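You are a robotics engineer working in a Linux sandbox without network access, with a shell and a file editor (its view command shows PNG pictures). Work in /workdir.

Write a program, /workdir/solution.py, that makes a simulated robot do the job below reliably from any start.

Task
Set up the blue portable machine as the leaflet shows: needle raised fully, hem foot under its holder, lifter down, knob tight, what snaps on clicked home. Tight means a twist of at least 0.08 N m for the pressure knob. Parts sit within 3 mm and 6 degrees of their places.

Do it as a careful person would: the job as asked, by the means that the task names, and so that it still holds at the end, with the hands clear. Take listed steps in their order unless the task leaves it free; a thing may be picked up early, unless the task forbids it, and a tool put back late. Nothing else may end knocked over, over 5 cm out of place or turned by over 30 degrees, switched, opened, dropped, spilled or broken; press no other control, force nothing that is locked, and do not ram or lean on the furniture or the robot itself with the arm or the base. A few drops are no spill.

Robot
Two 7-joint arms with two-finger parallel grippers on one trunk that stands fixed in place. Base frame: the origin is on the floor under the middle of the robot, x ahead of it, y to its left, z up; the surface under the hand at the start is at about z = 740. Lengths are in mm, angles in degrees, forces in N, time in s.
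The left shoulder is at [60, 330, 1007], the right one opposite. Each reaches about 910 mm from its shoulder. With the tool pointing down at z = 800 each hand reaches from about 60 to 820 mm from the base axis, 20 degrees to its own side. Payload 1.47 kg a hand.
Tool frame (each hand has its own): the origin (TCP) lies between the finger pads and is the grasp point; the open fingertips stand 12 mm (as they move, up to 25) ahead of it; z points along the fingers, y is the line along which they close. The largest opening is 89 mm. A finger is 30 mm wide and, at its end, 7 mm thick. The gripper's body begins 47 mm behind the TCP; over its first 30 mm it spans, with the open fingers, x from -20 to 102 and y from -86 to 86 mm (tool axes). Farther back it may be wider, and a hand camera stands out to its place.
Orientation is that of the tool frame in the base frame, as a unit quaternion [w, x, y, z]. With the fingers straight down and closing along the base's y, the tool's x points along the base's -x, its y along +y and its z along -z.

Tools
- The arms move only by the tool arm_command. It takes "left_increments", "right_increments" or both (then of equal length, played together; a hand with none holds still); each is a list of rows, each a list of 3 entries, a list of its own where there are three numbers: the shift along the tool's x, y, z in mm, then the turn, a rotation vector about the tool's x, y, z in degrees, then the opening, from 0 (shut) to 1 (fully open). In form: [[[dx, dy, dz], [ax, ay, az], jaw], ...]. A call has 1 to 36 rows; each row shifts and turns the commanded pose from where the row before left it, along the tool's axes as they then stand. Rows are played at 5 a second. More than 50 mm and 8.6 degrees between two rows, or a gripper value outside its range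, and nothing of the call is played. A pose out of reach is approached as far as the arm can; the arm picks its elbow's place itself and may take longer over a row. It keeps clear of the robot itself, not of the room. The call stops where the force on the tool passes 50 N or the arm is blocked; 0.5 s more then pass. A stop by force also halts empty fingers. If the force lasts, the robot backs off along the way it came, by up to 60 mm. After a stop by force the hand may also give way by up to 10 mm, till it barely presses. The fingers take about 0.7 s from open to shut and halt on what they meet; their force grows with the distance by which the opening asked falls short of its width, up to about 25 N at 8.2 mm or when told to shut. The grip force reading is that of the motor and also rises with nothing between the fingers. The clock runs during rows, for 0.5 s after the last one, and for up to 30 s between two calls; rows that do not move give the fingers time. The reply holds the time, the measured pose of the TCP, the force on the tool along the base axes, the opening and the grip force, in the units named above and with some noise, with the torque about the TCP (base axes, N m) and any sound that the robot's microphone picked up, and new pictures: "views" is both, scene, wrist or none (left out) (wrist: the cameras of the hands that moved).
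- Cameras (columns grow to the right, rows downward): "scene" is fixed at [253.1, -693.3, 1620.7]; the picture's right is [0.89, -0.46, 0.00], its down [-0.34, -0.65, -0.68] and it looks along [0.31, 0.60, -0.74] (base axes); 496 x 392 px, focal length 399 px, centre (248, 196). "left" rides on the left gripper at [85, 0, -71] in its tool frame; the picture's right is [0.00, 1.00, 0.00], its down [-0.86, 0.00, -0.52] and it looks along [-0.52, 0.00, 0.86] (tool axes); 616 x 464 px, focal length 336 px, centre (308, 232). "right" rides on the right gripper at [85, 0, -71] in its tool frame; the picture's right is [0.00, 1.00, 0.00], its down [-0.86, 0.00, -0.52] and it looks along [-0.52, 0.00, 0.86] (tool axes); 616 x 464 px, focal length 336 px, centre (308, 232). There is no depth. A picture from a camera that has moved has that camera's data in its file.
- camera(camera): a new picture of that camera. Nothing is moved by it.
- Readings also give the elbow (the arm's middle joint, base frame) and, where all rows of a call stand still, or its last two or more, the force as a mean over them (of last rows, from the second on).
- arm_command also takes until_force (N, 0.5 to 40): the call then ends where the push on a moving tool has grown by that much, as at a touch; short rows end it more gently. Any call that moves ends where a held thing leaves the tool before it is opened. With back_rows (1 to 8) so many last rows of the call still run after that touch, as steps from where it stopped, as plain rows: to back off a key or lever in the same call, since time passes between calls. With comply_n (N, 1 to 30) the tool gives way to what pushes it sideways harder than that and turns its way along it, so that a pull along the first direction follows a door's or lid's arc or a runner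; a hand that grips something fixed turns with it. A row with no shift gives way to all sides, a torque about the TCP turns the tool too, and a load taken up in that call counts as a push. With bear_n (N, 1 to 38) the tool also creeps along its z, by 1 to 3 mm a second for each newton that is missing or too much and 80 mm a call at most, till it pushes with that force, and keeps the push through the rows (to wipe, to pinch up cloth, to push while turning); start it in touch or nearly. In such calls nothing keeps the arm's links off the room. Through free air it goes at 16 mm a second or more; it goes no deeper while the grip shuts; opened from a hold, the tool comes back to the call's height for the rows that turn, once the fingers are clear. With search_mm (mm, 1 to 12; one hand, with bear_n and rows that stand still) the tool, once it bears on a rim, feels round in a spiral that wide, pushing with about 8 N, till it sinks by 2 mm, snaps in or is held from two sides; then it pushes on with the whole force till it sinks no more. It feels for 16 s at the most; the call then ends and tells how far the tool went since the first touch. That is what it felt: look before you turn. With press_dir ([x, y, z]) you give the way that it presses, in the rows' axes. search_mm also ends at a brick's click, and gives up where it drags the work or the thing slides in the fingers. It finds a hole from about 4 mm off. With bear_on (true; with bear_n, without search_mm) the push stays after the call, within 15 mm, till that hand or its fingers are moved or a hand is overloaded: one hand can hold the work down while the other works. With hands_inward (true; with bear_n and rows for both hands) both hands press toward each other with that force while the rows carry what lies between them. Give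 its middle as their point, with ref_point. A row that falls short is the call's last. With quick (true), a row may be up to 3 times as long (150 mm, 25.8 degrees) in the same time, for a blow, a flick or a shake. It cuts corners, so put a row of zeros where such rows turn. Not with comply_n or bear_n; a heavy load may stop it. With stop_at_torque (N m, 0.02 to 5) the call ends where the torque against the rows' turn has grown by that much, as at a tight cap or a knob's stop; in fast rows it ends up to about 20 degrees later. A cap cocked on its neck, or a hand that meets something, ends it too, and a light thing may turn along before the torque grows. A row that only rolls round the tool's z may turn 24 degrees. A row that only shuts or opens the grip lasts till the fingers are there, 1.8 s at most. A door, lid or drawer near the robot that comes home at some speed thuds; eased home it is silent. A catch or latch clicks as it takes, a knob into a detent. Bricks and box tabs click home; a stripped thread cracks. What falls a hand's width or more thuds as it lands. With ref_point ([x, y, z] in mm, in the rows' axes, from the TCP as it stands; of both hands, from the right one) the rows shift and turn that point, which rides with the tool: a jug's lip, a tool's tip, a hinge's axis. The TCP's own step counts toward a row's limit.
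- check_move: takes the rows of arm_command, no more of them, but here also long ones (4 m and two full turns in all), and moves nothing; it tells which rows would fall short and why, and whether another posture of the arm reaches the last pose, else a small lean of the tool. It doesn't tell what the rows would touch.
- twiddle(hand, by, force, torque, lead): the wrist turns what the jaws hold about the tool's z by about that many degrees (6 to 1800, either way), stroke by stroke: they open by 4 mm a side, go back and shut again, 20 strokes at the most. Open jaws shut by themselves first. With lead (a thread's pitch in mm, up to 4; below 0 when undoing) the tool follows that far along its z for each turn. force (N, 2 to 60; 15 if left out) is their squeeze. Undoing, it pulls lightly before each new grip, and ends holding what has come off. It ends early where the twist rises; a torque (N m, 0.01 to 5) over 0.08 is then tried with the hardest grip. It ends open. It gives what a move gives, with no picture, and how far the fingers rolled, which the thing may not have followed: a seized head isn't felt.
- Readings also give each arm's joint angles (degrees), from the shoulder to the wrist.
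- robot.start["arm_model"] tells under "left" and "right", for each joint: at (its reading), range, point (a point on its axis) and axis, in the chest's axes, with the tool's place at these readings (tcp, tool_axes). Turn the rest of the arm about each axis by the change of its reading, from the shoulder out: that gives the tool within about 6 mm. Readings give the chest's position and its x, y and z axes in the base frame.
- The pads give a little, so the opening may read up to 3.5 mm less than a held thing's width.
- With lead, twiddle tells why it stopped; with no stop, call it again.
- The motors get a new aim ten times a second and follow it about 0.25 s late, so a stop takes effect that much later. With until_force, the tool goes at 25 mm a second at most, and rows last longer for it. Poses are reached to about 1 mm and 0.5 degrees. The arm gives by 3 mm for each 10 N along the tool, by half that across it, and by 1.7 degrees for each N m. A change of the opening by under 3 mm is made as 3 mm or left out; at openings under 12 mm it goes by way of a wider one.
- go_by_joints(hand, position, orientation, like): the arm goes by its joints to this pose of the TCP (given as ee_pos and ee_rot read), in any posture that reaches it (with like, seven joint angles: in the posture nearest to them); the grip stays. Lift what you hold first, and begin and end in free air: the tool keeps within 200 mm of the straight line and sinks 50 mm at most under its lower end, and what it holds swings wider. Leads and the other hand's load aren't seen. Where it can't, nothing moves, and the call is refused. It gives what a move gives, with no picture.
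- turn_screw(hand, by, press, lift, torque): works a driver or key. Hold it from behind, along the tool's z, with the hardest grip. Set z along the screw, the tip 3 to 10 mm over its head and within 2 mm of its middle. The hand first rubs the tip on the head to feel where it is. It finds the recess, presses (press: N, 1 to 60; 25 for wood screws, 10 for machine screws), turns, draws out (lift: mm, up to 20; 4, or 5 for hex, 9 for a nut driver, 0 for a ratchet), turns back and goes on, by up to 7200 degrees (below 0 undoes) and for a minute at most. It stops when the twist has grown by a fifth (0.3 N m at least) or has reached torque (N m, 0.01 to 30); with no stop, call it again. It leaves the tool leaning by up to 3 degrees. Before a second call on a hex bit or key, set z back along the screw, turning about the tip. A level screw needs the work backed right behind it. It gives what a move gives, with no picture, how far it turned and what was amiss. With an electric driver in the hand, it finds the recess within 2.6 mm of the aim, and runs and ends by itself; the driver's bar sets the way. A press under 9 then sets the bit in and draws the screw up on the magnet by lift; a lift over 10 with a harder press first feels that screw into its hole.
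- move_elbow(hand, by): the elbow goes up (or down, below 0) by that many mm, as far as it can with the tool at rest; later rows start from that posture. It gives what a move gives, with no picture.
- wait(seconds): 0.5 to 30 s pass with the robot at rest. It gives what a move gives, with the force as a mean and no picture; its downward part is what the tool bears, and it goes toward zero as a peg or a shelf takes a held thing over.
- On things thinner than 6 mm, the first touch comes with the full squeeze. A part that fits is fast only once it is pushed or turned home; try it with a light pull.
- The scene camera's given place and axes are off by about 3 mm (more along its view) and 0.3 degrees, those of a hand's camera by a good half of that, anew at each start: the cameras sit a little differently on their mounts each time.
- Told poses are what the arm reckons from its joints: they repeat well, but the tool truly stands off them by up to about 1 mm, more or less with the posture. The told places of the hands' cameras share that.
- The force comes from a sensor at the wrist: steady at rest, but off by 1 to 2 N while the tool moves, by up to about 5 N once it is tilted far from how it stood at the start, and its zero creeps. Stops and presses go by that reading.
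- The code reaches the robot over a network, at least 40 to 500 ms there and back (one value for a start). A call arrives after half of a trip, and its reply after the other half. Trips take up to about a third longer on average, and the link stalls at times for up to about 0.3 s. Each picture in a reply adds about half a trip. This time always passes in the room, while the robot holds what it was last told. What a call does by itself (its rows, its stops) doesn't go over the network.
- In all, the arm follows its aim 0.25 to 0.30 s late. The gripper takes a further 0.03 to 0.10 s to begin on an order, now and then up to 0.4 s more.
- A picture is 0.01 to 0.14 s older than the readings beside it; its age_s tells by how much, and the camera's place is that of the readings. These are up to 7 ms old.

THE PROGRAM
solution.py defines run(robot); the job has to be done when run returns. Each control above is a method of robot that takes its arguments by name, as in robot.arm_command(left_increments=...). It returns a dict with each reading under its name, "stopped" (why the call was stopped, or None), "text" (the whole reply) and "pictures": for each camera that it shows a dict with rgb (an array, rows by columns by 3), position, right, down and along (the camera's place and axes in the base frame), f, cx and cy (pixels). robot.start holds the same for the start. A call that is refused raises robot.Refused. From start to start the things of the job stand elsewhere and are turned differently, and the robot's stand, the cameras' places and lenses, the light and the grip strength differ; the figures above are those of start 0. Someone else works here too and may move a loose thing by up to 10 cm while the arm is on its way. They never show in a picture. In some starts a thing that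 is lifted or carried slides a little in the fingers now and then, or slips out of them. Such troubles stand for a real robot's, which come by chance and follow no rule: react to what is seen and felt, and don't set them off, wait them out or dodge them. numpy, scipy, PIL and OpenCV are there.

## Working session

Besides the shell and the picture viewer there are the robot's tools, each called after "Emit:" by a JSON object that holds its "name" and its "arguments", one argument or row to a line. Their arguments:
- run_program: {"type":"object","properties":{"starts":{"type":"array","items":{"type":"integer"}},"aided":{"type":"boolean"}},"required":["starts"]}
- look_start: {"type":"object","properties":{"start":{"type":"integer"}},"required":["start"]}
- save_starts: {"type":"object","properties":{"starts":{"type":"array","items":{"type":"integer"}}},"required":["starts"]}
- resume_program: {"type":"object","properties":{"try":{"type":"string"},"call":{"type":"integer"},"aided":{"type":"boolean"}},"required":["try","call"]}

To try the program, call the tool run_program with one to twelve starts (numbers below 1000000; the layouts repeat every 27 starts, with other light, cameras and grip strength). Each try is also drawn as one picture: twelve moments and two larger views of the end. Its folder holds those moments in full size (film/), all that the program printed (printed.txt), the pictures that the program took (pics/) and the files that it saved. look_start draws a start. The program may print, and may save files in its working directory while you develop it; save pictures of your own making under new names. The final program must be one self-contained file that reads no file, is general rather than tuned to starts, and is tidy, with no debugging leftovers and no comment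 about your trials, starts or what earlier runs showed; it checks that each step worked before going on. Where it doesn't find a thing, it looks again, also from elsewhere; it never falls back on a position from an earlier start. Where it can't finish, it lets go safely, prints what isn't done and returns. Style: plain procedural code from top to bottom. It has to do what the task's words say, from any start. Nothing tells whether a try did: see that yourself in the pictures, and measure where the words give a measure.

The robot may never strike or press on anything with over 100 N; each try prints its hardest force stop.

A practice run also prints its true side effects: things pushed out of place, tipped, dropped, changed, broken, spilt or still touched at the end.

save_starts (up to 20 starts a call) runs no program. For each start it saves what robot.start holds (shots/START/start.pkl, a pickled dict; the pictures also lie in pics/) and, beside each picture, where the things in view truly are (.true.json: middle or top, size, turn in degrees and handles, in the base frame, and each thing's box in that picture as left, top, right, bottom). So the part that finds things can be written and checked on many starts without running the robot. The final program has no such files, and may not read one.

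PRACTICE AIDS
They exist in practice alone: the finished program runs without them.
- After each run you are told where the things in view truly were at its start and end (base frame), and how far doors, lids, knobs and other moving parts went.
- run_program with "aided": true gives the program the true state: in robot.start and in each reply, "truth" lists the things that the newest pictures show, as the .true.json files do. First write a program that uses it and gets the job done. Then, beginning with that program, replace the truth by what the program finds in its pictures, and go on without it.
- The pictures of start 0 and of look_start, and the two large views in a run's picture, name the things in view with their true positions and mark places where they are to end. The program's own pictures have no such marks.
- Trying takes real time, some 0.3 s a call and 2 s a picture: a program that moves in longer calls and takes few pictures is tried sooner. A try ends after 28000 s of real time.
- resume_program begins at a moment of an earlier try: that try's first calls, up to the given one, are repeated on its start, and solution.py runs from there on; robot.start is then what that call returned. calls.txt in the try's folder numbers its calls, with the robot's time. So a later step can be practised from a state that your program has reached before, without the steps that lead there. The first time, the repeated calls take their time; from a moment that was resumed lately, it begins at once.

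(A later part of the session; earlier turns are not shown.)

```bash
cd /workdir && cat src/j_grip.py src/l_controls.py src/m_job.py
```

```text
# ---------------------------------------------------------------- taking things up

def corner_at(point, R, width):
    """The tool's pose, with these axes, that has the lower corners of the fingers on both sides of a point."""
    return pose(point - R @ vec(-15, 0, tip_depth(width)), R)


def hold(width, height, lean, x=0.0, y=0.0, yaw=0, skews=(0,), cost=0):
    """A grip in a part's frame, with the fingers' lower corner at this height on both sides of (x, y).

    The jaws may come askew by the given angles, and turn the part as they shut."""
    corner = vec(-0.5 - 15 * max(0, 1 - lean / 25), 0, height)
    G = flat(x, y, 0, yaw) @ corner_at(corner, aim(0, lean), width)
    return dict(G=G, width=width, height=height, centre=vec(x, y, 0), skews=skews, cost=cost)


def grip_way(kind, P, grip):
    """The poses from which a part at P is looked at, looked at again and gripped."""
    T, height = P @ grip['G'], PARTS[kind]['size'][2]
    above = shifted(T, (height - grip['height'] + 12) * Z)
    first = view_pose(P[:3, 3] + height * Z - 20 * ahead(T), 160 + radius(kind), T[:3, :3])
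    return [shifted(first, max(0, above[2, 3] + 10 - first[2, 3]) * Z), above, T]


def grip_options(thing, hand, grip, cost):
    kind, P, options = thing['kind'], thing['T'], []
    straight = bearing(hand, P[:3, 3]) - yaw_of(P)
    for skew in straight + np.arange(-105, 106, 15) if kind in ROUND else grip['skews']:
        first, above, T = grip_way(kind, swung(P, at(P, grip['centre']), Z, skew), grip)
        awkward = 0.4 * abs(skew - straight) if kind in ROUND else 3 * abs(skew)
        width = min(WIDEST, grip['width'] + 12 + (kind not in ROUND) * 0.5 * abs(skew))
        for start, more in ((first, 0), (shifted(above, 45 * Z), 120)):
            options.append(dict(hand=hand, way=[start, above, T], width=width, cost=cost + grip['cost'] + awkward + more,
                                thing=thing, grip=grip, skew=skew))
    return options


def holding(hand):
    held = S[hand]['held']
    if held and not held['width'] - 4.5 < S[hand]['width'] < held['width'] + 4:
        S[hand]['held'] = None
    return bool(S[hand]['held'])


def take(step, plan):
    """From the plan's first pose, look at the thing, grip it and lift it."""
    hand, thing, grip, kind = plan['hand'], plan['thing'], plan['grip'], step['kind']
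    jaws(hand, WIDEST)
    first = look(hand)
    seen = [t for t in notice(first, [kind], thing['T'][:3, 3], 130) if t['kind'] == kind and apart(t['T'], thing['T']) < 12]
    if not seen:
        S['things'] = [t for t in S['things'] if t is not thing]
        raise Trouble('the %s is not where it was seen' % step['name'])
    if thread_of(seen[0]) != step.get('thread', thread_of(seen[0])):
        raise Trouble('this %s has other thread' % kind)
    P = seen[0]['T'] = locate([first], kind, seen[0]['T'])[0]
    if kind in ROUND:
        P = flat(*P[:3, 3], yaw_of(thing['T']))
    elif abs(wrap(yaw_of(P) - yaw_of(thing['T']))) > 12 or P[:3, 2] @ thing['T'][:3, 2] < 0.99:
        raise Trouble('the %s lies otherwise than it seemed' % step['name'])
    S[hand]['jaw'] = plan['width']
    go(hand, grip_way(kind, swung(P, at(P, grip['centre']), Z, plan['skew']), grip)[1], rest=2)
    Q, share = locate([first, look(hand)], kind, P)
    if share < 0.5 or apart(P, Q) > 3:
        raise Trouble('the %s does not stay where it was seen' % step['name'])
    Q = swung(Q, at(Q, grip['centre']), Z, plan['skew'])
    T = shifted(Q @ grip['G'], max(0, TABLE + 1 - Q[2, 3] - grip['height']) * Z)
    G, above = inv(Q) @ T, shifted(T, (here(hand)[2, 3] - T[2, 3]) * Z)
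    go(hand, above)
    if feel(hand, T, 6, step=5) and here(hand)[2, 3] > T[2, 3] + 2:
        go(hand, above)
        raise Trouble('the fingers met something on their way to the %s' % step['name'])
    if kind == 'foot' and feel(hand, shifted(T, -3 * Z), 3, step=1.5):
        T = shifted(T, (here(hand)[2, 3] + grip['height'] - T[2, 3]) * Z)
    settle(hand, T)
    jaws(hand, 0)
    S[hand]['held'] = dict(kind=kind, G=G, width=grip['width'], grip=grip, thing=seen[0])
    if not holding(hand):
        jaws(hand, plan['width'])
        go(hand, above)
        raise Trouble('the jaws did not shut on the %s' % step['name'])
    S['things'] = [t for t in S['things'] if t is not seen[0]]
    lift(hand, 20, step=5)
    lift(hand, 25)


def measure_held(hand, pic):
    """Find how the part truly sits in the fingers; gives the picture with the part masked."""
    if not holding(hand):
        raise Trouble('the part has left the fingers')
    held = S[hand]['held']
    shape, P = PARTS[held['kind']], pic['tool'] @ inv(held['G'])
    edges = np.vstack([ring(2.85, 74), arc(13 * Z, 7.9, 90)]) if held['kind'] == 'post' else shape['edges']
    x, y, _ = at(inv(held['G']), edges[:, :3]).T
    shape = dict(shape, edges=edges[shows(pic, at(P, edges[:, :3])) | (x > 17) | (np.abs(y) < S[hand]['width'] / 2 - 0.7)])
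    bare = dict(pic, hidden=0 * pic['hidden'])
    aside, twist = (0.01, 0.01) if held['kind'] == 'foot' else (0.8, 0.01 if held['kind'] in ROUND else 1.5)
    Q, share = fit_part([bare], shape, P, (1.5, aside, 0.8, 0.4, 0.4, twist), (5, 3, 2, 1.5))
    if share < 0.5:
        guesses = [P @ nudge(vec(x, 0, z, 0, tilt, 0)) for x in range(-8, 9) for z in range(-12, 7, 3) for tilt in range(-16, 17, 4)]
        edges = edges_seen(shape, P, bare)
        P = guesses[np.argmax(edge_support(bare, np.array([placed(G, edges) for G in guesses])))]
        wide = fit_part([bare], shape, P, (1.5, aside, 2, 1, 3, twist))
        Q, share = wide if wide[1] > max(0.55, share + 0.2) else (Q, share)
    if share < 0.3:
        raise Trouble('the part does not show between the fingers as it should')
    held['G'] = inv(Q) @ pic['tool']
    return masked(pic, Q, shape['boxes'])


def let_go(hand, rise):
    jaws(hand, S[hand]['held']['width'] + 7)
    S[hand]['held'] = None
    lift(hand, rise, step=8)


def bare_spots(pic, reach):
    """Places in front of the machine where the picture shows nothing but table within reach."""
    pic = in_the_open(pic)
    disc = np.vstack([ring(r, 0)[:, :3] for r in np.arange(5, reach + 1, 8)])
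    spots = [at(S['machine'], (x, y, 0)) for x in range(-100, -260, -30) for y in range(-240, 280, 40)]
    return [p for p in spots if shows(pic, p + disc).mean() > 0.9 and coloured(pic, p + disc, 'wood') > 0.8
            and np.mean(likeness(sample(pic['tone'], project(pic, p + disc)), 'wood')[shows(pic, p + disc)] < 0.2) < 0.01]


def set_down(hand, regrips=()):
    """Put the held part on the bare table, so that it can be taken with one of the regrips (hand and grip) if any are given."""
    held = S[hand]['held']
    kind, options = held['kind'], []
    lean = np.degrees(np.arccos(-held['G'][2, 2]))

    def askew(arm, T):
        return abs(wrap(np.degrees(np.arctan2(*ahead(T)[1::-1])) - bearing(arm, T[:3, 3])))

    def test(option):
        thing = dict(kind=kind, T=option['P'])
        plan = choose([o for arm, grip in regrips for o in grip_options(thing, arm, grip, 0)])
        return not regrips or (plan is not None and plan['cost'] < 250)

    for y in (30, -150, 200):
        pic = look_at(at(S['machine'], (-170 - 3 * (lean - 31), y, 0)), 380, (lean,), (hand,))
        for spot in bare_spots(measure_held(hand, pic), radius(kind) + 22):
            for P in [flat(*spot, yaw) for yaw in range(0, 360, 20)]:
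                T = P @ held['G']
                costs = [askew(arm, P @ grip['G']) * (kind not in ROUND) + 0.3 * abs(np.linalg.norm((spot - SHOULDER[arm])[:2]) - 520)
                         for arm, grip in regrips]
                if askew(hand, T) < 110 or lean < 20:
                    options.append(dict(hand=hand, way=[shifted(T, 40 * Z), T], width=held['width'] + 7, cost=1.5 * min(costs, default=0), P=P, test=test))
        if choose(options):
            break
    plan = begin_at(options, 'a bare place on the table')
    measure_held(hand, look(hand))
    T = plan['P'] @ held['G']
    go(hand, shifted(T, 8 * Z))
    feel(hand, shifted(T, -3 * Z), 4)
    P = here(hand) @ inv(held['G'])
    let_go(hand, PARTS[kind]['size'][2] + 15)
    S['things'].append({**held['thing'], 'T': flat(*P[:2, 3], TABLE, yaw_of(P))})


def fetch(step):
    """Take the step's part in a grip with which it can be put in place, by way of the table if need be; gives the hand."""
    onward = {}
    for hand in HANDS:
        for k, grip in enumerate(step['holds']):
            plan = choose(seat_options(step, hand, grip), False)
            onward[hand, k] = 0.5 * plan['cost'] if plan else None
    final = [(hand, step['holds'][k]) for (hand, k), cost in onward.items() if cost is not None]
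    if not final:
        survey(-120, 0, 250)
        raise Trouble('the way to the place of the %s is not clear' % step['name'])
    for _ in range(4):
        for hand in filter(holding, HANDS):
            if any(hand == arm and S[hand]['held']['grip'] is grip for arm, grip in final):
                return hand
            set_down(hand, final)
        options = []
        for thing in seek(step):
            doubt = 150 * max(0, 0.8 - thing['score'])
            for (hand, k), cost in onward.items():
                options += grip_options(thing, hand, step['holds'][k], doubt + (400 if cost is None else cost))
            for hand in HANDS:
                for grip in step['other_holds']:
                    options += grip_options(thing, hand, grip, doubt + 400)
        take(step, begin_at(options, 'the ' + step['name']))
    raise Trouble('the %s cannot be gripped as it has to be' % step['name'])


# ---------------------------------------------------------------- the wheel and the lifter

def mark_angle(pic):
    """The angle of the wheel's red mark, from the back over the top, in degrees."""
    angles = np.arange(0, 360.0, 1.0)
    rays = np.c_[np.cos(np.radians(angles)), 0 * angles, np.sin(np.radians(angles))]
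    points = at(S['machine'], WHEEL + rays[:, None] * np.arange(13, 25, 1.0)[:, None])
    redness = np.mean(np.clip(sample(pic['tone'], project(pic, points))[..., 0] - 0.3, 0, 0.6) * shows(pic, points), 1)
    if redness.max() < 0.1:
        raise Trouble('the red mark of the wheel does not show')
    offsets = wrap(angles - angles[redness.argmax()])
    return angles[redness.argmax()] + np.average(offsets, weights=redness * (np.abs(offsets) < 15))


def wheel_pose(lean, back=0):
    """The tool's pose with its fingers around the wheel and its camera before the wheel's face."""
    R = S['machine'][:3, :3] @ aim(0, lean, -90)
    return pose(at(S['machine'], WHEEL) - R[:, 2] * (13 + back), R)


def raise_needle():
    """Turn the wheel stroke by stroke, its top toward the front, till its red mark is on top."""
    hand, stroke = 'right', 35
    options = [dict(hand=hand, way=[wheel_pose(lean, 55), wheel_pose(lean), wheel_pose(lean + stroke)], width=WIDEST, cost=0, lean=lean)
               for lean in range(-10, 66, 5)]
    first = lean = begin_at(options, 'the wheel', False)['lean']
    jaws(hand, WIDEST)
    find_marks(look(hand), WINDER)
    go(hand, wheel_pose(lean), step=10, rest=1)

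    def roll_to(end):
        go(hand, *[wheel_pose(a) for a in np.linspace(lean, end, int(abs(end - lean) / 5) + 2)[1:]], rest=1)
        return end

    for _ in range(10):
        todo = (90 - mark_angle(look(hand)) + 90) % 360 - 90
        if abs(todo) < 3:
            break
        if not first - 8 < lean + todo < first + stroke + 4:
            lean = roll_to(first if todo > 0 else first + stroke)
        if not 50 < jaws(hand, 0) < 62:
            jaws(hand, WIDEST)
            break
        lean = roll_to(np.clip(lean + todo, first - 8, first + stroke + 4))
        jaws(hand, WIDEST)
    go(hand, wheel_pose(lean, 55), step=10)
    if abs(todo) >= 3:
        raise Trouble('the red mark of the wheel does not come to the top')


def paddle_at(angle):
    """The pose, in the room, of the lifter when it is turned down by this angle."""
    return S['machine'] @ pose(LIFTER, turn(Y, -angle))


def lifter_angle(pic):
    points = np.array([(x, y, 3.5) for x in np.arange(-78, -57, 3) for y in np.arange(-8, 9, 4)])
    angles = np.arange(-10, 71, 2)
    red = np.array([coloured(pic, at(paddle_at(a), points), 'red') for a in angles])
    if red.max() < 0.4:
        raise Trouble('the lifter does not show')
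    return angles[red > red.max() - 0.1].mean()


def lower_lifter():
    """Press the lifter's paddle down along its arc with the shut fingers."""
    options = []
    for hand in HANDS:
        for lean in (84, 88, 92):
            way = [corner_at(at(paddle_at(a), (-60, 0, 3)), S['machine'][:3, :3] @ aim(0, lean), 0) for a in (-8, 20, 48)]
            options.append(dict(hand=hand, way=[shifted(way[0], -70 * ahead(way[0]))] + way, width=0, cost=abs(lean - 88)))
    plan = begin_at(options, 'the lifter', False)
    hand, R = plan['hand'], plan['way'][0][:3, :3]
    jaws(hand, 0)
    go(hand, plan['way'][1], step=10)
    for angle in range(0, 49, 8):
        T = corner_at(at(paddle_at(angle), (-60, 0, 3)), R, 0)
        if feel(hand, T, 15):
            break
    blocked = angle < 48 or np.linalg.norm(here(hand)[:3, 3] - T[:3, 3]) > 5
    go(hand, shifted(here(hand), 4 * Z - 6 * ahead(here(hand))), shifted(here(hand), 10 * Z - 40 * ahead(here(hand))), plan['way'][0], step=10)
    jaws(hand, WIDEST)
    if blocked or lifter_angle(look(hand)) < 35:
        raise Trouble('the lifter does not go all the way down')
# ---------------------------------------------------------------- the job

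TRIES = 6


def part_step(name, kind, seat, holds, entry, **more):
    """One part of the leaflet.

    seat: its place in the machine's frame; entry: how high over that it first meets the machine;
    stuck: from what height on it has not found its way in; past: how far beyond the seat the fingers may aim;
    rise, up, back: where the tool waits over the seat and looks from; push: the force that it gets while still held;
    press: the opening and the height at which fingertips can press on it."""
    step = dict(name=name, kind=kind, seat=flat(*seat), holds=holds, other_holds=[], entry=entry, stuck=3.5, past=2.5,
                rise=entry + 12, up=8, back=48, slide=0, free=seat[2] > TOP, swings=(), snaps=False, push=0, press=None,
                place=put_on, finish=see_home)
    return {**step, **more}


def part_steps():
    """The parts in the leaflet's order."""
    def holds(width, height, *leans):
        return [hold(width, height, lean, cost=25 * k) for k, lean in enumerate(leans)]

    def on_post(side, z):
        return (*SOCKETS[side][:2], z)

    cover_holds = [hold(width, 3.8, lean, 0, RIB, yaw, (0, -15, 15, -30, 30), cost=abs(lean - 25))
                   for width, yaw in ((5.2, 0), (5.2, 180), (25.2, 90), (25.2, -90)) for lean in (10, 25, 38, 52)]
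    extension_holds = {yaw: [hold(57, 26, lean, x, 0, yaw, (0, -10, 10), cost=abs(x) + abs(lean - 25))
                             for lean in (0, 25, 40, 55) for x in (0, -20, 20)] for yaw in (0, 180)}
    foot_holds = [hold(11, 1, lean, 7, 0, yaw) for yaw in (0, 180) for lean in (25, 45)]
    return [
        part_step('bobbin case', 'case', (0, 0, 38.5), holds(32.5, 7.5, 52), 6, rise=32, press=(24, 13)),
        part_step('wound bobbin', 'bobbin', (0, 0, 42.2), holds(20.8, 6.5, 52), 9.5, rise=28, stuck=7, past=-3.8, thread='red'),
        part_step('hook cover', 'cover', (0, 0, 58.5), [hold(5.2, 3.8, 52, 1, RIB)], 4, other_holds=cover_holds,
                  back=62, stuck=2.8, snaps=True, press=(0, 3)),
        part_step('bed extension', 'extension', (33, 71.5, 12), extension_holds[0], 7, other_holds=extension_holds[180],
                  rise=25, slide=17, back=70, up=35, finish=push_along),
        part_step('empty bobbin', 'bobbin', WINDER, holds(20.8, 1.2, 40, 52, 64), 17.5,
                  stuck=6, snaps=True, push=25, press=(8, 11.5), thread=None),
        part_step('pressure knob', 'knob', STUD, holds(26, 3, 27, 38), 15, stuck=10, swings=(45, -45), finish=tighten),
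        *[part_step(side + ' spool post', 'post', on_post(side, 238.5), holds(6, 14, 42, 54), 8.5,
                    stuck=5.5, snaps=True, push=24, press=(8, 13)) for side in HANDS],
        *[part_step(side + ' felt', 'felt', on_post(side, 251.5), holds(29.5, -1.5, 40, 52), 62, press=(10, 5)) for side in HANDS],
        *[part_step(colour + ' reel', 'reel', on_post(side, 256.5), holds(30, 14, 40, 52), 57, press=(10, 42), thread=colour)
          for side, colour in zip(HANDS, ('red', 'yellow'))],
        *[part_step(side + ' spool cap', 'cap', on_post(side, 298.5), holds(14, 4.5, 40, 52), 15,
                    stuck=11, snaps=True, push=18, press=(16, 4)) for side in HANDS],
        part_step('hem foot', 'foot', (47, 0, BED), [hold(11, 1, lean, 2, cost=5 * abs(lean - 69)) for lean in (69, 67)], 0,
                  other_holds=foot_holds, rise=2, back=60, up=22, place=slip_under, finish=set_straight),
    ]


def fit(step):
    """Bring a part to its seat, unless it was last seen there, and make it fast."""
    if not S['placed'] or any(map(holding, HANDS)):
        S['placed'] = []
        step['place'](fetch(step), step)
    step['finish'](step)


def persist(action, *what):
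    """Do something, trying again after trouble."""
    moved = False
    for tries_left in range(TRIES - 1, -1, -1):
        try:
            if moved:
                find_machine()
                moved = False
            return action(*what)
        except Trouble as trouble:
            for hand in HANDS:
                holding(hand)
                back_out(hand)
            if not tries_left:
                raise
            print('Trying again:', trouble)
            moved = moved or isinstance(trouble, Moved)


def run(robot):
    *steps, foot = part_steps()
    todo = [(step['name'], fit, step) for step in steps] + [('needle', raise_needle), (foot['name'], fit, foot), ('lifter', lower_lifter)]
    try:
        begin(robot)
        notice(find_machine(), PARTS, S['machine'][:3, 3], 450)
        for view in AROUND[2::-1]:
            survey(*view)
        while todo:
            persist(*todo[0][1:])
            todo.pop(0)
    except Trouble as trouble:
        print('Giving up: %s. Not done: %s.' % (trouble, ', '.join(job[0] for job in todo)))
    for hand in HANDS:
        try:
            if holding(hand):
                set_down(hand)
            park(hand)
        except Trouble as trouble:
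            print('While clearing the hands:', trouble)
```

```bash
cd /workdir && cat src/k_place.py dev.py
```

```text
# ---------------------------------------------------------------- putting parts in place

def seat_way(step, T):
    """The poses from which the tool looks at a seat, stands over it, and is at it."""
    above = shifted(T, step['rise'] * Z)
    return [shifted(above, step['up'] * Z - step['back'] * ahead(T)), above, T]


def seat_options(step, hand, grip):
    seat, options = S['machine'] @ step['seat'] @ flat(0, step['slide'], 0), []
    straight = bearing(hand, seat[:3, 3]) - yaw_of(seat)
    for yaw in straight + np.arange(-60, 61, 10) if step['free'] else [0]:
        T = seat @ flat(0, 0, 0, yaw) @ grip['G']
        way = seat_way(step, T) + [swung(T, seat[:3, 3], Z, a) for a in step['swings']]
        options.append(dict(hand=hand, way=way, width=grip['width'] + 7, yaw=yaw, cost=0.4 * abs(yaw - straight) * step['free']))
    return options


def line_up(hand, step):
    """Bring the held part near its seat and measure both in one picture; gives the part's pose when it is there."""
    plan = begin_at(seat_options(step, hand, S[hand]['held']), 'the place of the ' + step['name'], False)
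    find_marks(measure_held(hand, look(hand)), step['seat'][:3, 3])
    step.update(plan=plan, held=S[hand]['held'], clicks=S['clicks'])
    return S['machine'] @ step['seat'] @ flat(0, step['slide'], 0, plan['yaw'])


def height_over(hand, P):
    """How high the held part is over the pose P."""
    return (here(hand) @ inv(S[hand]['held']['G']))[2, 3] - P[2, 3]


def push_home(hand, T, direction, force):
    """Push along a direction with this force, going no farther beyond T than the arm gives under it."""
    feel(hand, shifted(here(hand), ((T[:3, 3] - here(hand)[:3, 3]) @ direction + 3 + 0.5 * force) * direction), force, step=1.5)


def put_on(hand, step):
    """Lower the held part to its seat, feeling for the way in if it lands on a rim; push it home and leave it there."""
    P, held = line_up(hand, step), S[hand]['held']
    go(hand, shifted(P @ held['G'], step['rise'] * Z), rest=1)
    measure_held(hand, look(hand))
    T = P @ held['G']
    go(hand, shifted(T, (step['entry'] + 3) * Z), step=8, rest=1)
    settle(hand, shifted(T, (step['entry'] + 3) * Z))
    S['placed'] = [(step['kind'], step['seat'] @ flat(0, step['slide'], 0))]
    for tries_left in (2, 1, 0):
        feel(hand, shifted(here(hand), (-step['past'] - height_over(hand, P)) * Z), 6)
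        if height_over(hand, P) < step['stuck']:
            break
        if not tries_left:
            raise Trouble('the %s does not go in' % step['name'])
        feel_round(hand)
    if step['push']:
        push_home(hand, T, -Z, step['push'])
    let_go(hand, step['rise'] - height_over(hand, P))
    go(hand, seat_way(step, T)[0])


def look_at_seat(step):
    """Gives the hand that left a part at its seat, and its picture of that place."""
    hand = step['plan']['hand']
    options = [o for o in seat_options(step, hand, step['held']) if abs(o['yaw'] - step['plan']['yaw']) < 6]
    begin_at(options, 'the place of the ' + step['name'], False)
    if S[hand]['jaw'] < step['held']['width']:
        jaws(hand, WIDEST)
    return hand, masked(look(hand), S['machine'], BODY[:int(step['seat'][2, 3] < 100)])


def inspect(step):
    """Look at a part that was left at its seat; gives the hand that did, and the part's pose in the seat's frame."""
    hand, pic = look_at_seat(step)
    kind, seat = step['kind'], S['machine'] @ step['seat']
    spread = (1, 1.5, 2, 1, 1, 0.01 if kind in ROUND else 3)
    guesses = {(0, 0), (0, step['stuck'] / 2), (0, step['stuck']), (step['slide'] / 2, 0), (step['slide'], 0)}
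    fits = [fit_part([pic], PARTS[kind], seat @ flat(0, y, z), spread, (6, 4, 2.5, 1.5)) for y, z in guesses]
    Q, share = max(fits, key=lambda fit: fit[1] - 0.02 * abs(fit[0][2, 3] - seat[2, 3]))
    if share < 0.4:
        S['placed'] = []
        raise Trouble('the %s does not show in its place' % step['name'])
    S['placed'] = [(kind, inv(S['machine']) @ Q)]
    return hand, inv(seat) @ Q


def note_fitted(step, D):
    """Accept a part whose pose in its seat's frame is D, if that is near enough."""
    if np.linalg.norm(D[:2, 3]) > 2.5 or abs(D[2, 3]) > 3.5 or (step['kind'] not in ROUND and abs(yaw_of(D)) > 5):
        raise Trouble('the %s is not quite in its place' % step['name'])
    S['fitted'].append((step['kind'], step['seat'] @ flat(D[0, 3], D[1, 3], 0)))
    S['placed'] = []


def press_on(hand, step, force):
    """Press with the fingertips on the part at its seat."""
    gap, height = step['press']
    way = seat_way(step, corner_at(at(S['machine'] @ step['seat'], (0, 0, height - 1)), here(hand)[:3, :3], gap))
    S[hand]['jaw'], S[hand]['way'] = gap, way
    go(hand, way[0], way[1], step=12)
    feel(hand, way[2], 5, step=5)
    push_home(hand, way[2], -Z, force)
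    go(hand, way[1], step=8)
    S[hand]['jaw'] = step['held']['width'] + 7
    go(hand, seat_way(step, S['machine'] @ step['seat'] @ flat(0, 0, 0, step['plan']['yaw']) @ step['held']['G'])[0])


def see_home(step):
    """Check a part at its seat, and press on it if it stands high or has not clicked as it should."""
    hand, D = inspect(step)
    for force in (28, 36):
        silent = step['snaps'] and S['clicks'] == step['clicks']
        if step['press'] and (silent or D[2, 3] > 3) and np.linalg.norm(D[:2, 3]) < 4:
            press_on(hand, step, force if step['snaps'] else 10)
            hand, D = inspect(step)
    if step['snaps'] and S['clicks'] == step['clicks']:
        raise Trouble('the %s does not click' % step['name'])
    note_fitted(step, D)


def wrench(hand):
    """Force and torque on the tool, in its own axes."""
    return np.array([S[hand]['force'], S[hand]['torque']]) @ here(hand)[:3, :3]


def twist_on(hand, centre, idle):
    """The twist about the upright through centre that resists a clockwise turn; idle is the wrench of the open hand."""
    force, torque = (wrench(hand) - idle) @ here(hand)[:3, :3].T
    return (torque + np.cross(here(hand)[:3, 3] - centre, force) / 1000)[2]


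def tighten(step):
    """Turn the knob on its stud, stroke by stroke, till two strokes in a row find it tight."""
    hand, D = inspect(step)
    half, width, grip = step['swings'][0], step['held']['width'], step['held']['grip']
    P = S['machine'] @ step['seat'] @ flat(0, 0, 0, step['plan']['yaw'])
    middle, centre, high = P @ grip['G'], P[:3, 3], np.clip(D[2, 3], 2, 8)
    way, angle, tight = seat_way(step, middle), 0, 0

    def arc_to(end):
        return [shifted(swung(middle, centre, Z, a), high * Z) for a in np.linspace(angle, end, int(abs(end - angle) / 8) + 2)[1:]]

    S[hand]['jaw'] = width + 8
    go(hand, way[1], step=12)
    if feel(hand, shifted(middle, high * Z), 6):
        raise Trouble('the fingers met something on their way to the knob')
    for _ in range(45):
        go(hand, *arc_to(half), degrees=8.5, rest=2)
        angle, idle = half, wrench(hand)
        if abs(jaws(hand, 0) - width) > 4:
            raise Trouble('the knob is not between the fingers')
        held_back = glide(hand, *arc_to(-half), degrees=8.5, stop_at_torque=0.13)['stopped']
        for _ in range(5 if held_back else 0):
            glide(hand, swung(here(hand), centre, Z, -2), rest=3)
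            if twist_on(hand, centre, idle) > 0.15:
                break
        tight = tight + 1 if held_back and twist_on(hand, centre, idle) > 0.12 else 0
        angle = wrap(yaw_of(here(hand) @ inv(middle)))
        high = max(2, high - (half - angle) / 450)
        jaws(hand, width + 8)
        if tight == 2:
            break
    lift(hand, step['rise'] - high, step=8)
    go(hand, way[1], way[0])
    if tight < 2:
        raise Trouble('the knob does not get tight')
    note_fitted(step, inspect(step)[1])


def push_along(step):
    """Push the extension along its rail with the side of the left fingers till it is flush with the bed."""
    _, D = inspect(step)
    for force in (5, 8):
        if D[1, 3] < 1.5:
            break
        M, options = S['machine'], []
        side, left = at(M @ step['seat'], (10, 28.5, 16)), M[:3, 1]
        for lean in (0, 15, 30):
            for tilt in (20, 30, 40):
                T = corner_at(side, M[:3, :3] @ turn(X, -tilt) @ aim(0, lean), 0)
                clear = shifted(T, (D[1, 3] + 20) * left)
                options.append(dict(hand='left', way=[shifted(clear, 70 * Z), clear], T=T, width=0, cost=lean + abs(tilt - 30)))
        plan = begin_at(options, 'the side of the extension', False)
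        jaws('left', 0)
        go('left', plan['way'][1], step=12)
        feel('left', plan['T'], force, step=2)
        go('left', *plan['way'][::-1], step=12)
        _, D = inspect(step)
    note_fitted(step, D)


def reach_under(hand, T):
    """Slide the fingers along the needle plate to T, under the machine's head."""
    forward = S['machine'][:3, 0]
    go(hand, shifted(T, -12 * forward), step=8, rest=1)
    settle(hand, shifted(T, -12 * forward))
    feel(hand, T, 3, step=1.5)
    if (T[:3, 3] - here(hand)[:3, 3]) @ forward > 2:
        raise Trouble('something is in the way under the holder')


def leave_foot(hand, step):
    jaws(hand, step['held']['width'] + 4)
    S[hand]['held'] = None
    T, forward, way = here(hand), S['machine'][:3, 0], S[hand]['way']
    go(hand, shifted(T, 3 * Z - 3 * forward), shifted(T, 4 * Z - 15 * forward), way[1], step=5)
    go(hand, way[0])


def before_holder(hand, step):
    """Go to where the tool waits before the holder; gives its pose at the seat, which has the foot's heel a little raised."""
    seat, G = S['machine'] @ step['seat'], step['held']['G']
    S[hand]['way'] = [here(hand), shifted(seat @ G, 7 * Z - 32 * seat[:3, 0])]
    go(hand, S[hand]['way'][1], rest=1)
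    if S[hand]['held']:
        find_marks(measure_held(hand, look(hand)), step['seat'][:3, 3])
    return S['machine'] @ step['seat'] @ pose(2.5 * Z, turn(Y, -5)) @ step['held']['G']


def slip_under(hand, step):
    """Slide the foot, toe to the front, along the needle plate till it is under its holder, and leave it there."""
    line_up(hand, step)
    reach_under(hand, before_holder(hand, step))
    S['placed'] = [('foot', step['seat'])]
    feel(hand, shifted(here(hand), -1.5 * Z), 3, step=1.5)
    leave_foot(hand, step)


def slots_bare(pic):
    """Whether both feed slots show dark all along, as they do when no foot lies on them."""
    def shade(y):
        return sample(pic['tone'], project(pic, at(S['machine'], line((34, y, BED), (61, y, BED), 27)[:, :3])))[:, 2]

    return all(np.mean(np.min([shade(s * y) for y in (5.4, 5.9, 6.4)], 0) < shade(s * 12.5) - 0.5) > 0.8 for s in (1, -1))


def foot_offset(pic, seat):
    """The foot's pose in its seat's frame. It mirrors its surroundings, so its whole outline is sought on a grid."""
    grid = np.array([(x, y, 0, yaw) for x in np.arange(-10, 4.1, 0.5) for y in np.arange(-5, 5.1, 0.5) for yaw in range(-12, 13, 2)])
    support = edge_support(pic, np.array([placed(seat @ flat(*g), PARTS['foot']['edges']) for g in grid]), 0.7)
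    best = np.argmax(support - np.abs(grid) @ (0.015, 0.005, 0, 0.012))
    if support[best] < 0.3 or slots_bare(pic):
        S['placed'] = []
        raise Trouble('the foot does not show in its place')
    return flat(*grid[best])


def set_straight(step):
    """Check the foot under its holder; while it lies off, pinch it where it lies and slide it to its place."""
    for tries_left in (2, 1, 0):
        hand, pic = look_at_seat(step)
        D = foot_offset(pic, S['machine'] @ step['seat'])
        if not tries_left or (abs(D[0, 3]) < 2.4 and abs(D[1, 3]) < 1.4 and abs(yaw_of(D)) < 5):
            break
        S[hand]['jaw'] = step['held']['width'] + 7
        T = shifted(before_holder(hand, step), -1.5 * Z)
        reach_under(hand, shifted(T, S['machine'][:3, :3] @ (min(D[0, 3], 0), D[1, 3] / 2, 0)))
        if abs(jaws(hand, 0) - step['held']['width']) < 3:
            feel(hand, T, 3, step=1.5)
        leave_foot(hand, step)
    note_fitted(step, D)



# ---- development only
import time, pickle, traceback, base64
np.set_printoptions(precision=1, suppress=True, linewidth=200)
KEYS = {(359, 157, 1155): 0, (352, 172, 1133): 1, (380, 92, 1154): 2, (392, 246, 1094): 3, (366, 140, 1112): 4, (383, 87, 1076): 5, (373, 118, 1132): 6, (415, 205, 1081): 7, (337, 201, 1166): 8, (340, 195, 1162): 9, (363, 147, 1155): 10, (372, 122, 1126): 11, (361, 152, 1139): 12, (332, 208, 1182): 13, (362, 147, 1136): 14, (444, 336, 1121): 15, (362, 150, 1138): 16, (346, 184, 1172): 17, (370, 128, 1103): 18, (349, 176, 1119): 19}
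DEV = dict(n=-1, pic=-1, h='left', log=open('log.txt', 'w'), clock=0, fit=None)
_print = print
def log(*a):
    _print(*a, file=DEV['log'], flush=True)
def print(*a):
    _print(*a); log('!!', *a)
def start_id(robot):
    p = np.array(robot.start['left_ee_pos'])
    return next((n for k, n in KEYS.items() if np.abs(p - k).max() < 2), None)
_note = note
def note(reply):
    r = _note(reply)
    DEV['n'] += 1; DEV['clock'] = reply['clock']
    extra = [l for l in reply['text'].split('\n') if not l.startswith(('left_', 'right_', 'left joints', 'right joints', 'clock', 'chest', 'It is shown', 'truth', 'stops so far'))]
    h = DEV['h']
    if DEV['n']:
        log('  #%d t%.0f %s' % (DEV['n'], reply['clock'], h[0]), S[h]['T'][:3, 3], 'F', S[h]['force'], 'tz %.2f' % (S[h]['torque'] @ S[h]['T'][:3, 2]), 'w', S[h]['width'], DEV.pop('what', ''), ' | '.join(extra).replace('; the commanded pose is now the measured one', '')[:300])
    return r
_play = play
def play(hand, rows, **o):
    DEV['h'] = hand; DEV['what'] = ' '.join('%s=%s' % (k, v) for k, v in o.items() if k != 'press_dir')
    return _play(hand, rows, **o)
_travel = travel
def travel(hand, goal):
    DEV['h'] = hand; DEV['what'] = 'travel'
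    if type(S['robot']).__name__ != 'Spy':
        rb = S['robot']; g = rb.go_by_joints
        class Spy:
            spied = True
            def __getattr__(self, k): return getattr(rb, k)
            def go_by_joints(self, **k):
                q0 = S[k['hand']]['joints']
                try: r = g(**k)
                except rb.Refused as e:
                    log('   refused', q0.round().tolist(), np.round(k['like']).tolist(), str(e)[:300]); raise
                q = np.array(r[k['hand'] + '_joint angles'])
                if np.abs(q - k['like']).max() > 6: log('   OTHER POSTURE', q0.round().tolist(), np.round(k['like']).tolist(), q.round().tolist())
                return r
        S['robot'] = Spy()
    r = _travel(hand, goal)
    if not r: log('travel refused')
    return r
_look = look
def look(h):
    p = _look(h); DEV['n'] += 1; DEV['pic'] += 1; p['n'] = DEV['pic']
    log('  #%d P%d picture %s w %.1f' % (DEV['n'], p['n'], h, S[h]['width']))
    return p
_fit_edges = fit_edges
def fit_edges(pics, models, *a, **k):
    x, share = _fit_edges(pics, models, *a, **k)
    DEV['fit'] = pics, models(x), share
    DEV['fits'] = DEV.get('fits', [])[-20:] + [DEV['fit']]
    return x, share
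def overlay(tag):
    pics, models, share = DEV['fit']
    pic = pics[-1]; uv = project(pic, models[-1][:, :3]); ok = shows(pic, models[-1][:, :3])
    if not ok.any(): ok[:] = True
    r = np.clip(np.ptp(uv[ok], axis=0).max() / 2 + 15, 50, 260); s = 200 / r; o = (uv[ok].max(0) + uv[ok].min(0)) / 2 - r
    im = cv2.warpAffine(pic['rgb'][:, :, ::-1], np.array([[s, 0, -o[0] * s], [0, s, -o[1] * s]]), (400, 400), flags=cv2.INTER_CUBIC)
    im = np.clip(255 * (im / 255 * 1.1) ** 0.8, 0, 255).astype(np.uint8)
    for p, k in zip(np.clip((uv - o) * s, -999, 999), ok):
        cv2.circle(im, (int(p[0] * 8), int(p[1] * 8)), 7, (0, 255, 0) if k else (0, 0, 255), -1, cv2.LINE_AA, 3)
    cv2.putText(im, '%d %s %.2f' % (pic.get('n', -1), tag, share), (3, 14), 0, 0.5, (0, 255, 255), 1)
    cv2.imwrite('dbg_%03d_%s.jpg' % (pic.get('n', -1), tag), im)
    return share
def six(T):
    return np.r_[T[:3, 3], rotvec(T[:3, :3])]
def wrapped(f, after):
    def g(*a, **k):
        t = time.process_time()
        try: r = f(*a, **k)
        except Trouble as e:
            after(e, time.process_time() - t, *a); raise
        after(r, time.process_time() - t, *a)
        return r
    return g
def bad(r): return isinstance(r, Trouble)
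calibrate = wrapped(calibrate, lambda r, t, h: (log('mount', h, S[h]['mount'].tolist()), log('cast', h, S[h]['cast'].tolist())))
find_machine = wrapped(find_machine, lambda r, t: bad(r) or log('machine', [*map(float, S['machine'][:3, 3].round(2)), round(float(yaw_of(S['machine'])), 2)]))
notice = wrapped(notice, lambda r, t, *a: log('notice %.1fs' % t, ' '.join('%s(%d,%d,%d|%d %.2f%s)' % (v['kind'], *v['T'][:3, 3], yaw_of(v['T']), v['score'], ' ' + (thread_of(v) or '') if v['kind'] in ('bobbin', 'reel') else '') for v in r)))
locate = wrapped(locate, lambda r, t, pics, kind, T: log('locate', kind, six(r[0]), '%.2f' % r[1], overlay('loc') and ''))
find_marks = wrapped(find_marks, lambda r, t, *a: log('marks', r if bad(r) else r[0], '%.2f' % overlay('marks'), 'M', S['machine'][:3, 3], '%.2f' % yaw_of(S['machine'])))
begin_at = wrapped(begin_at, lambda r, t, o, what, *a: log('begin_at', what, '%.1fs' % t, r if bad(r) else (r['hand'], 'cost %d' % r['cost'], 'head %d lean %d' % (np.degrees(np.arctan2(*ahead(r['way'][-1])[1::-1])), np.degrees(np.arccos(np.clip(-r['way'][-1][2, 2], -1, 1)))), S[r['hand']]['joints'].round().tolist())))
_measure_held = measure_held
def measure_held(hand, pic):
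    G = S[hand]['held'] and S[hand]['held']['G']
    try: return _measure_held(hand, pic)
    finally:
        if S[hand]['held']: log('held moved', six(G @ inv(S[hand]['held']['G'])), '%.2f' % overlay('held'))
height_over = wrapped(height_over, lambda r, t, *a: log('   height %.1f' % r))
press_on = wrapped(press_on, lambda r, t, *a: log('pressed', a[2]))
twist_on = wrapped(twist_on, lambda r, t, *a: log('   twist %.3f' % r))
def best_overlay(tag):
    DEV['fit'] = max([f for f in DEV['fits'] if f[0][-1].get('n') == DEV['pic']] or DEV['fits'], key=lambda f: f[2])
    return overlay(tag)
inspect = wrapped(inspect, lambda r, t, step: log('inspect', r if bad(r) else six(r[1]), '%.2f' % best_overlay('insp')))
foot_offset = wrapped(foot_offset, lambda r, t, *a: log('foot offset', r if bad(r) else six(r)))
note_fitted = wrapped(note_fitted, lambda r, t, step, Q: log('fitted' if not bad(r) else 'NOT FITTED', step['name'], six(Q), 'clicks', S['clicks']))
mark_angle = wrapped(mark_angle, lambda r, t, pic: log('mark', r))
lifter_angle = wrapped(lifter_angle, lambda r, t, pic: log('lifter', r))
_persist = persist
def persist(action, *what):
    log('=====', action.__name__, what[0]['name'] if what else '', 'call', DEV['n'], 't %.0f' % DEV['clock'], 'cpu %.0f' % time.process_time())
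    pickle.dump({k: v for k, v in S.items() if k != 'robot'}, open('state_%04d.pkl' % DEV['n'], 'wb'))
    return _persist(action, *what)
_run = run
def run(robot):
    try: _run(robot)
    except Exception: print(traceback.format_exc())
    log('===== END t %.0f cpu %.0f' % (DEV['clock'], time.process_time()))
def only(robot, names, views=(2, 1, 0)):
    steps = {s['name']: s for s in part_steps()}
    try:
        begin(robot)
        notice(find_machine(), PARTS, S['machine'][:3, 3], 450)
        for k in views: survey(*AROUND[k])
        for name in names:
            try: persist(fit, steps[name]) if name in steps else persist(globals()[name])
            except Trouble as e:
                print('Not done:', name, e); S['placed'] = []
                if any(S[h]['held'] for h in HANDS): break
        for hand in HANDS: park(hand)
    except Exception:
        print(traceback.format_exc())
    _print('\n' * 2000)

def resume(robot, state=None, **jaw):
    S.update(robot=robot, clicks=0, machine=None, things=[], trays=[], fitted=[], placed=[])
    for hand in HANDS: S[hand] = dict(jaw=WIDEST, held=None, way=None, mount=np.zeros(6), cast=np.zeros(3))
    if state: S.update(pickle.loads(base64.b64decode(state)))
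    note(robot.start)
    for hand in HANDS: S[hand]['jaw'] = jaw.get(hand, S[hand]['width'])
```

```bash
cd /workdir && cat sm.py lg.py tmp/m.py dv.py tmp/ed.py; ls; ls tries 2>/dev/null | tail -5
```

```text
"""python3 sm.py 32 [starts] - one line for each step that was not plain"""
import sys,re,glob
for d in sorted(glob.glob('runs/%03d_start*'%int(sys.argv[1])),key=lambda d:int(d.split('start')[1])):
    n=d.split('start')[1]
    if sys.argv[2:] and n not in sys.argv[2:]: continue
    print('--',n)
    L=open(d+'/log.txt').read()
    for sec in L.split('=====')[1:]:
        ls=sec.split('\n'); head=re.sub(r' cpu.*|fit |call ','',ls[0]).strip(); out=[]; c=0
        for l in ls[1:]:
            m=re.match(r'  #(\d+)',l)
            if m: c=int(m.group(1))
            l=re.sub(' +',' ',l).replace('[ ','[')
            if l.startswith('!!'): out.append('%d %s'%(c,l[3:].replace('Trying again: ','').replace('; the commanded pose is now the measured one','')[:110]))
            elif m and re.search('blocked|leant|passed|thud|crack',l): out.append('%d %s'%(c,re.sub(r'.* w \S+','',l)[:80]))
            elif l.startswith('foot offset'): out.append(l[12:])
            elif l.startswith('begin_at a bare'): out.append('%d regrip'%c)
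            elif l.startswith('travel refused'): out.append('%d noroute'%c)
        if out or 'END' in head: print(' ',head,'|',' | '.join(out))
"""python3 lg.py 16.12 [from to]  - short log; with a range of calls, the full lines"""
import sys,re
a,b=sys.argv[1].split('.');L=open('runs/%03d_start%s/log.txt'%(int(a),b)).read().split('\n')
lo,hi=(int(sys.argv[2]),int(sys.argv[3])) if len(sys.argv)>3 else (None,None)
n=0
for l in L:
    m=re.match(r'  #(\d+)',l)
    if m: n=int(m.group(1))
    l=l.replace('; the commanded pose now lies on the row\'s line, as far along as the tool got','').replace('the force on the tool changed by as much as was asked','touch')
    l=re.sub(r'(\d)\.0\b',r'\1',re.sub(r' +',' ',l)).replace('[ ','[').replace(' ]',']')
    if lo is not None:
        if lo<=n<=hi: print(l[:230])
    elif l.startswith(('mount','cast')) or 'a place to look from' in l: pass
    elif not m or re.search('heard|blocked|leant|passed|left the|short|slid',l): print(l[:170] if m else '%d %s'%(n,l[:150]))
import sys,cv2,numpy as np,glob
sys.path.insert(0,'/workdir')
from geo import tile
fs=[]
for a in sys.argv[2:]:
    r,pat=a.split(':'); x,y=r.split('.')
    for p in pat.split(','):
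        fs+=sorted(glob.glob('/workdir/runs/%03d_start%s/dbg_%s*.jpg'%(int(x),y,p)))
ims=[cv2.imread(f) for f in fs]
n=int(sys.argv[1]); 
while len(ims)%n: ims.append(np.zeros_like(ims[0]))
cv2.imwrite('/workdir/tmp/o.png',np.vstack([np.hstack(ims[i:i+n]) for i in range(0,len(ims),n)]))
print(len(fs))
"""offline helpers"""
import json,glob,pickle,os,sys
import numpy as np,cv2
from geo import tile
def source(names=None):
    fs=sorted(glob.glob('/workdir/src/[a-y]_*.py'))
    return ''.join(open(f).read() for f in fs)
exec(compile(source(),'src','exec'))
def raw(f):
    f=f.replace('.png','').replace('.json','')
    d=json.load(open(f+'.json'));d['rgb']=cv2.imread(f+'.png')[:,:,::-1].copy();return d
def rawn(run,n,h='*'):
    return raw(glob.glob(f'/workdir/runs/{run:03d}_*/pics/{n:03d}_{h}.png')[0])
def simple(d,x=np.zeros(6)):
    u,s,vt=np.linalg.svd(np.array([d['right'],d['down'],d['along']]).T)
    return dict(rgb=d['rgb'],T=pose(d['position'],u@vt)@nudge(x),f=d['f'],centre=vec(d['cx']-.5,d['cy']-.5),soft=cv2.GaussianBlur(d['rgb'].astype(np.float32),(0,0),0.7),hidden=np.zeros(d['rgb'].shape[:2],np.uint8))
def show(pic,models=(),ctr=None,r=50,s=6,gain=1.2,text=None):
    if isinstance(models,np.ndarray): models=[models]
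    uvs=[project(pic,m[...,:3].reshape(-1,3)) for m in models]
    if r is None:
        o=np.zeros(2);size=(int(616*s),int(464*s))
    else:
        if ctr is None: ctr=(uvs[0].max(0)+uvs[0].min(0))/2
        o=np.round(ctr)-r;size=(int(2*r*s),int(2*r*s))
    im=cv2.warpAffine(pic['rgb'][:,:,::-1],np.array([[s,0,-o[0]*s],[0,s,-o[1]*s]],float),size,flags=cv2.INTER_CUBIC)
    im=np.clip(255*(im/255.*gain)**0.8,0,255).astype(np.uint8)
    for uv,col in zip(uvs,[(0,255,0),(255,0,255),(0,255,255),(255,255,0),(0,0,255)]*9):
        for p in np.clip((uv-o)*s,-9999,9999): cv2.circle(im,(int(round(p[0]*8)),int(round(p[1]*8))),8,col,-1,cv2.LINE_AA,3)
    if text: cv2.putText(im,str(text),(3,14),0,0.5,(0,255,255),1)
    return im
np.set_printoptions(precision=2,suppress=True,linewidth=160)
def rdir(run):
    if isinstance(run,str) and '.' in run: a,b=run.split('.'); return '/workdir/runs/%03d_start%d'%(int(a),int(b))
    return glob.glob('/workdir/runs/%03d_*'%int(run))[0]
def picfiles(run): return sorted([f for f in glob.glob(rdir(run)+'/pics/*.png') if not os.path.basename(f).startswith('000_')],key=lambda f:int(os.path.basename(f).split('_')[0]))
def printed(run): return open(rdir(run)+("/log.txt" if os.path.exists(rdir(run)+"/log.txt") else "/printed.txt")).read()
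def mounts(run):
    import re
    return {h:np.array(eval(v)) for h,v in re.findall(r'mount (\w+) (\[.*\])',printed(run))}
def pic(run,k):
    """k-th picture of a run, developed as the program would"""
    import re
    f=picfiles(run)[k];h='left' if 'left' in os.path.basename(f) else 'right'
    w=[float(v) for v in re.findall(r'picture \w+ w (\S+)',printed(run))]
    p=develop(raw(f),mounts(run).get(h,np.zeros(6)),cast(run,h),w[k] if k<len(w) else 88.7);p['hand']=h;p['width']=w[k] if k<len(w) else 88.7
    return p

def truthof(run,k=None):
    """all things seen (latest) up to picture k"""
    T={}
    for f in sorted(glob.glob(rdir(run)+'/truth_*.json'),key=lambda f:int(f.split('_')[-1][:-5])):
        for t in json.load(open(f)):
            if not any(np.allclose(t['centre'],u['centre'],atol=2) for u in T.get(t['name'],[])): T.setdefault(t['name'],[]).append(t)
    return T
def machine_truth(run):
    import re
    return flat(*eval(re.search(r'machine (\[.*\])',printed(run)).group(1)))

import functools
@functools.lru_cache(None)
def cast(run,h):
    import re
    m=re.search(r'cast %s (\[.*\])'%h,printed(run))
    if m: return np.array(eval(m.group(1)))
    f=[f for f in picfiles(run) if h in os.path.basename(f)][0]
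    return colour_cast(develop(raw(f),np.zeros(6),np.zeros(3),88.7))
NAMES={'bobbin case':'case','wound bobbin':'bobbin','unwound bobbin':'bobbin','pressure knob':'knob','spool post':'post','spool felt':'felt','cotton reel':'reel','spool cap':'cap','rolled hem foot':'foot','hook cover':'cover','bed extension':'extension'}
import re,sys
def sub(f,a,b,n=1):
    p='/workdir/src/'+f if not f.startswith('/') else f; s=open(p).read()
    assert s.count(a)>=1,(f,a)
    assert n!=1 or s.count(a)==1,(f,a,s.count(a))
    open(p,'w').write(s.replace(a,b))
def func(f,name,new):
    """replace a whole top-level function"""
    p='/workdir/src/'+f; s=open(p).read()
    m=re.search(r'^def %s\(.*?(?=^\S|\Z)'%name,s,re.S|re.M)
    assert m,(f,name)
    tail=re.search(r'\n*\Z',m.group(0)).group(0)
    open(p,'w').write(s[:m.start()]+(new.strip('\n')+tail if new.strip() else '')+s[m.end():])
aik.py
aik_body.py
build.py
calib.py
dev.py
dv.py
e1.py
e2.py
e3.py
fing.py
fitl.py
g4.py
geo.py
kin.py
lay.py
lg.py
lib0.py
mm.py
mont.py
mont2.py
mt.py
pics
pl.py
rs.py
runs
shots
sm.py
solution.py
src
start0
t1.py
tmp
x1.py
x2.py
x3.py
x4.py
x5.py
x6.py
x7.py
x8.py
xlib.py
```

```bash
cd /workdir && python3 sm.py 32 1 2 3 5 2>&1 | cut -c1-260 | head -150
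```

```text
-- 1
  hem foot 736 t 1108 | 740  the left forearm leant on something, up to 21 N | stopped (left hand): the arm  | 740 stopped (left hand): the arm was blocked | 762  the left forearm leant on something, up to 26 N | stopped (left hand): the arm  | 762 stopped (le
  END t 1248 | 
-- 2
  hook cover 93 t 131 | 140 the hook cover does not go in | 158 the hook cover does not go in | 176 the hook cover does not go in
  left spool post 439 t 792 | 482  heard: thud | 502 the left spool post does not click | 520 the left spool post does not click | 538 the left spool post does not show in its place
  right spool post 584 t 1003 | 668 the right spool post is not to be seen | 712 the right spool post is not where it was seen | 796 the right spool post is not to be seen | 879 the right spool post is not to be seen | 962 the right spool post is not to be see
  END t 2141 | 
-- 3
  hook cover 89 t 137 | 104 no arm reaches the hook cover | 104 no arm reaches the hook cover | 104 no arm reaches the hook cover | 104 no arm reaches the hook cover | 104 no arm reaches the hook cover | 104 Giving up: no arm reaches the hook cover. Not done: 
  END t 178 | 
-- 5
  bobbin case 24 t 46 | 62 no arm reaches the place of the bobbin case | 62 no arm reaches the place of the bobbin case | 62 no arm reaches the place of the bobbin case | 62 no arm reaches the place of the bobbin case | 62 no arm reaches the place of the bobbi
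  END t 116 | 
```

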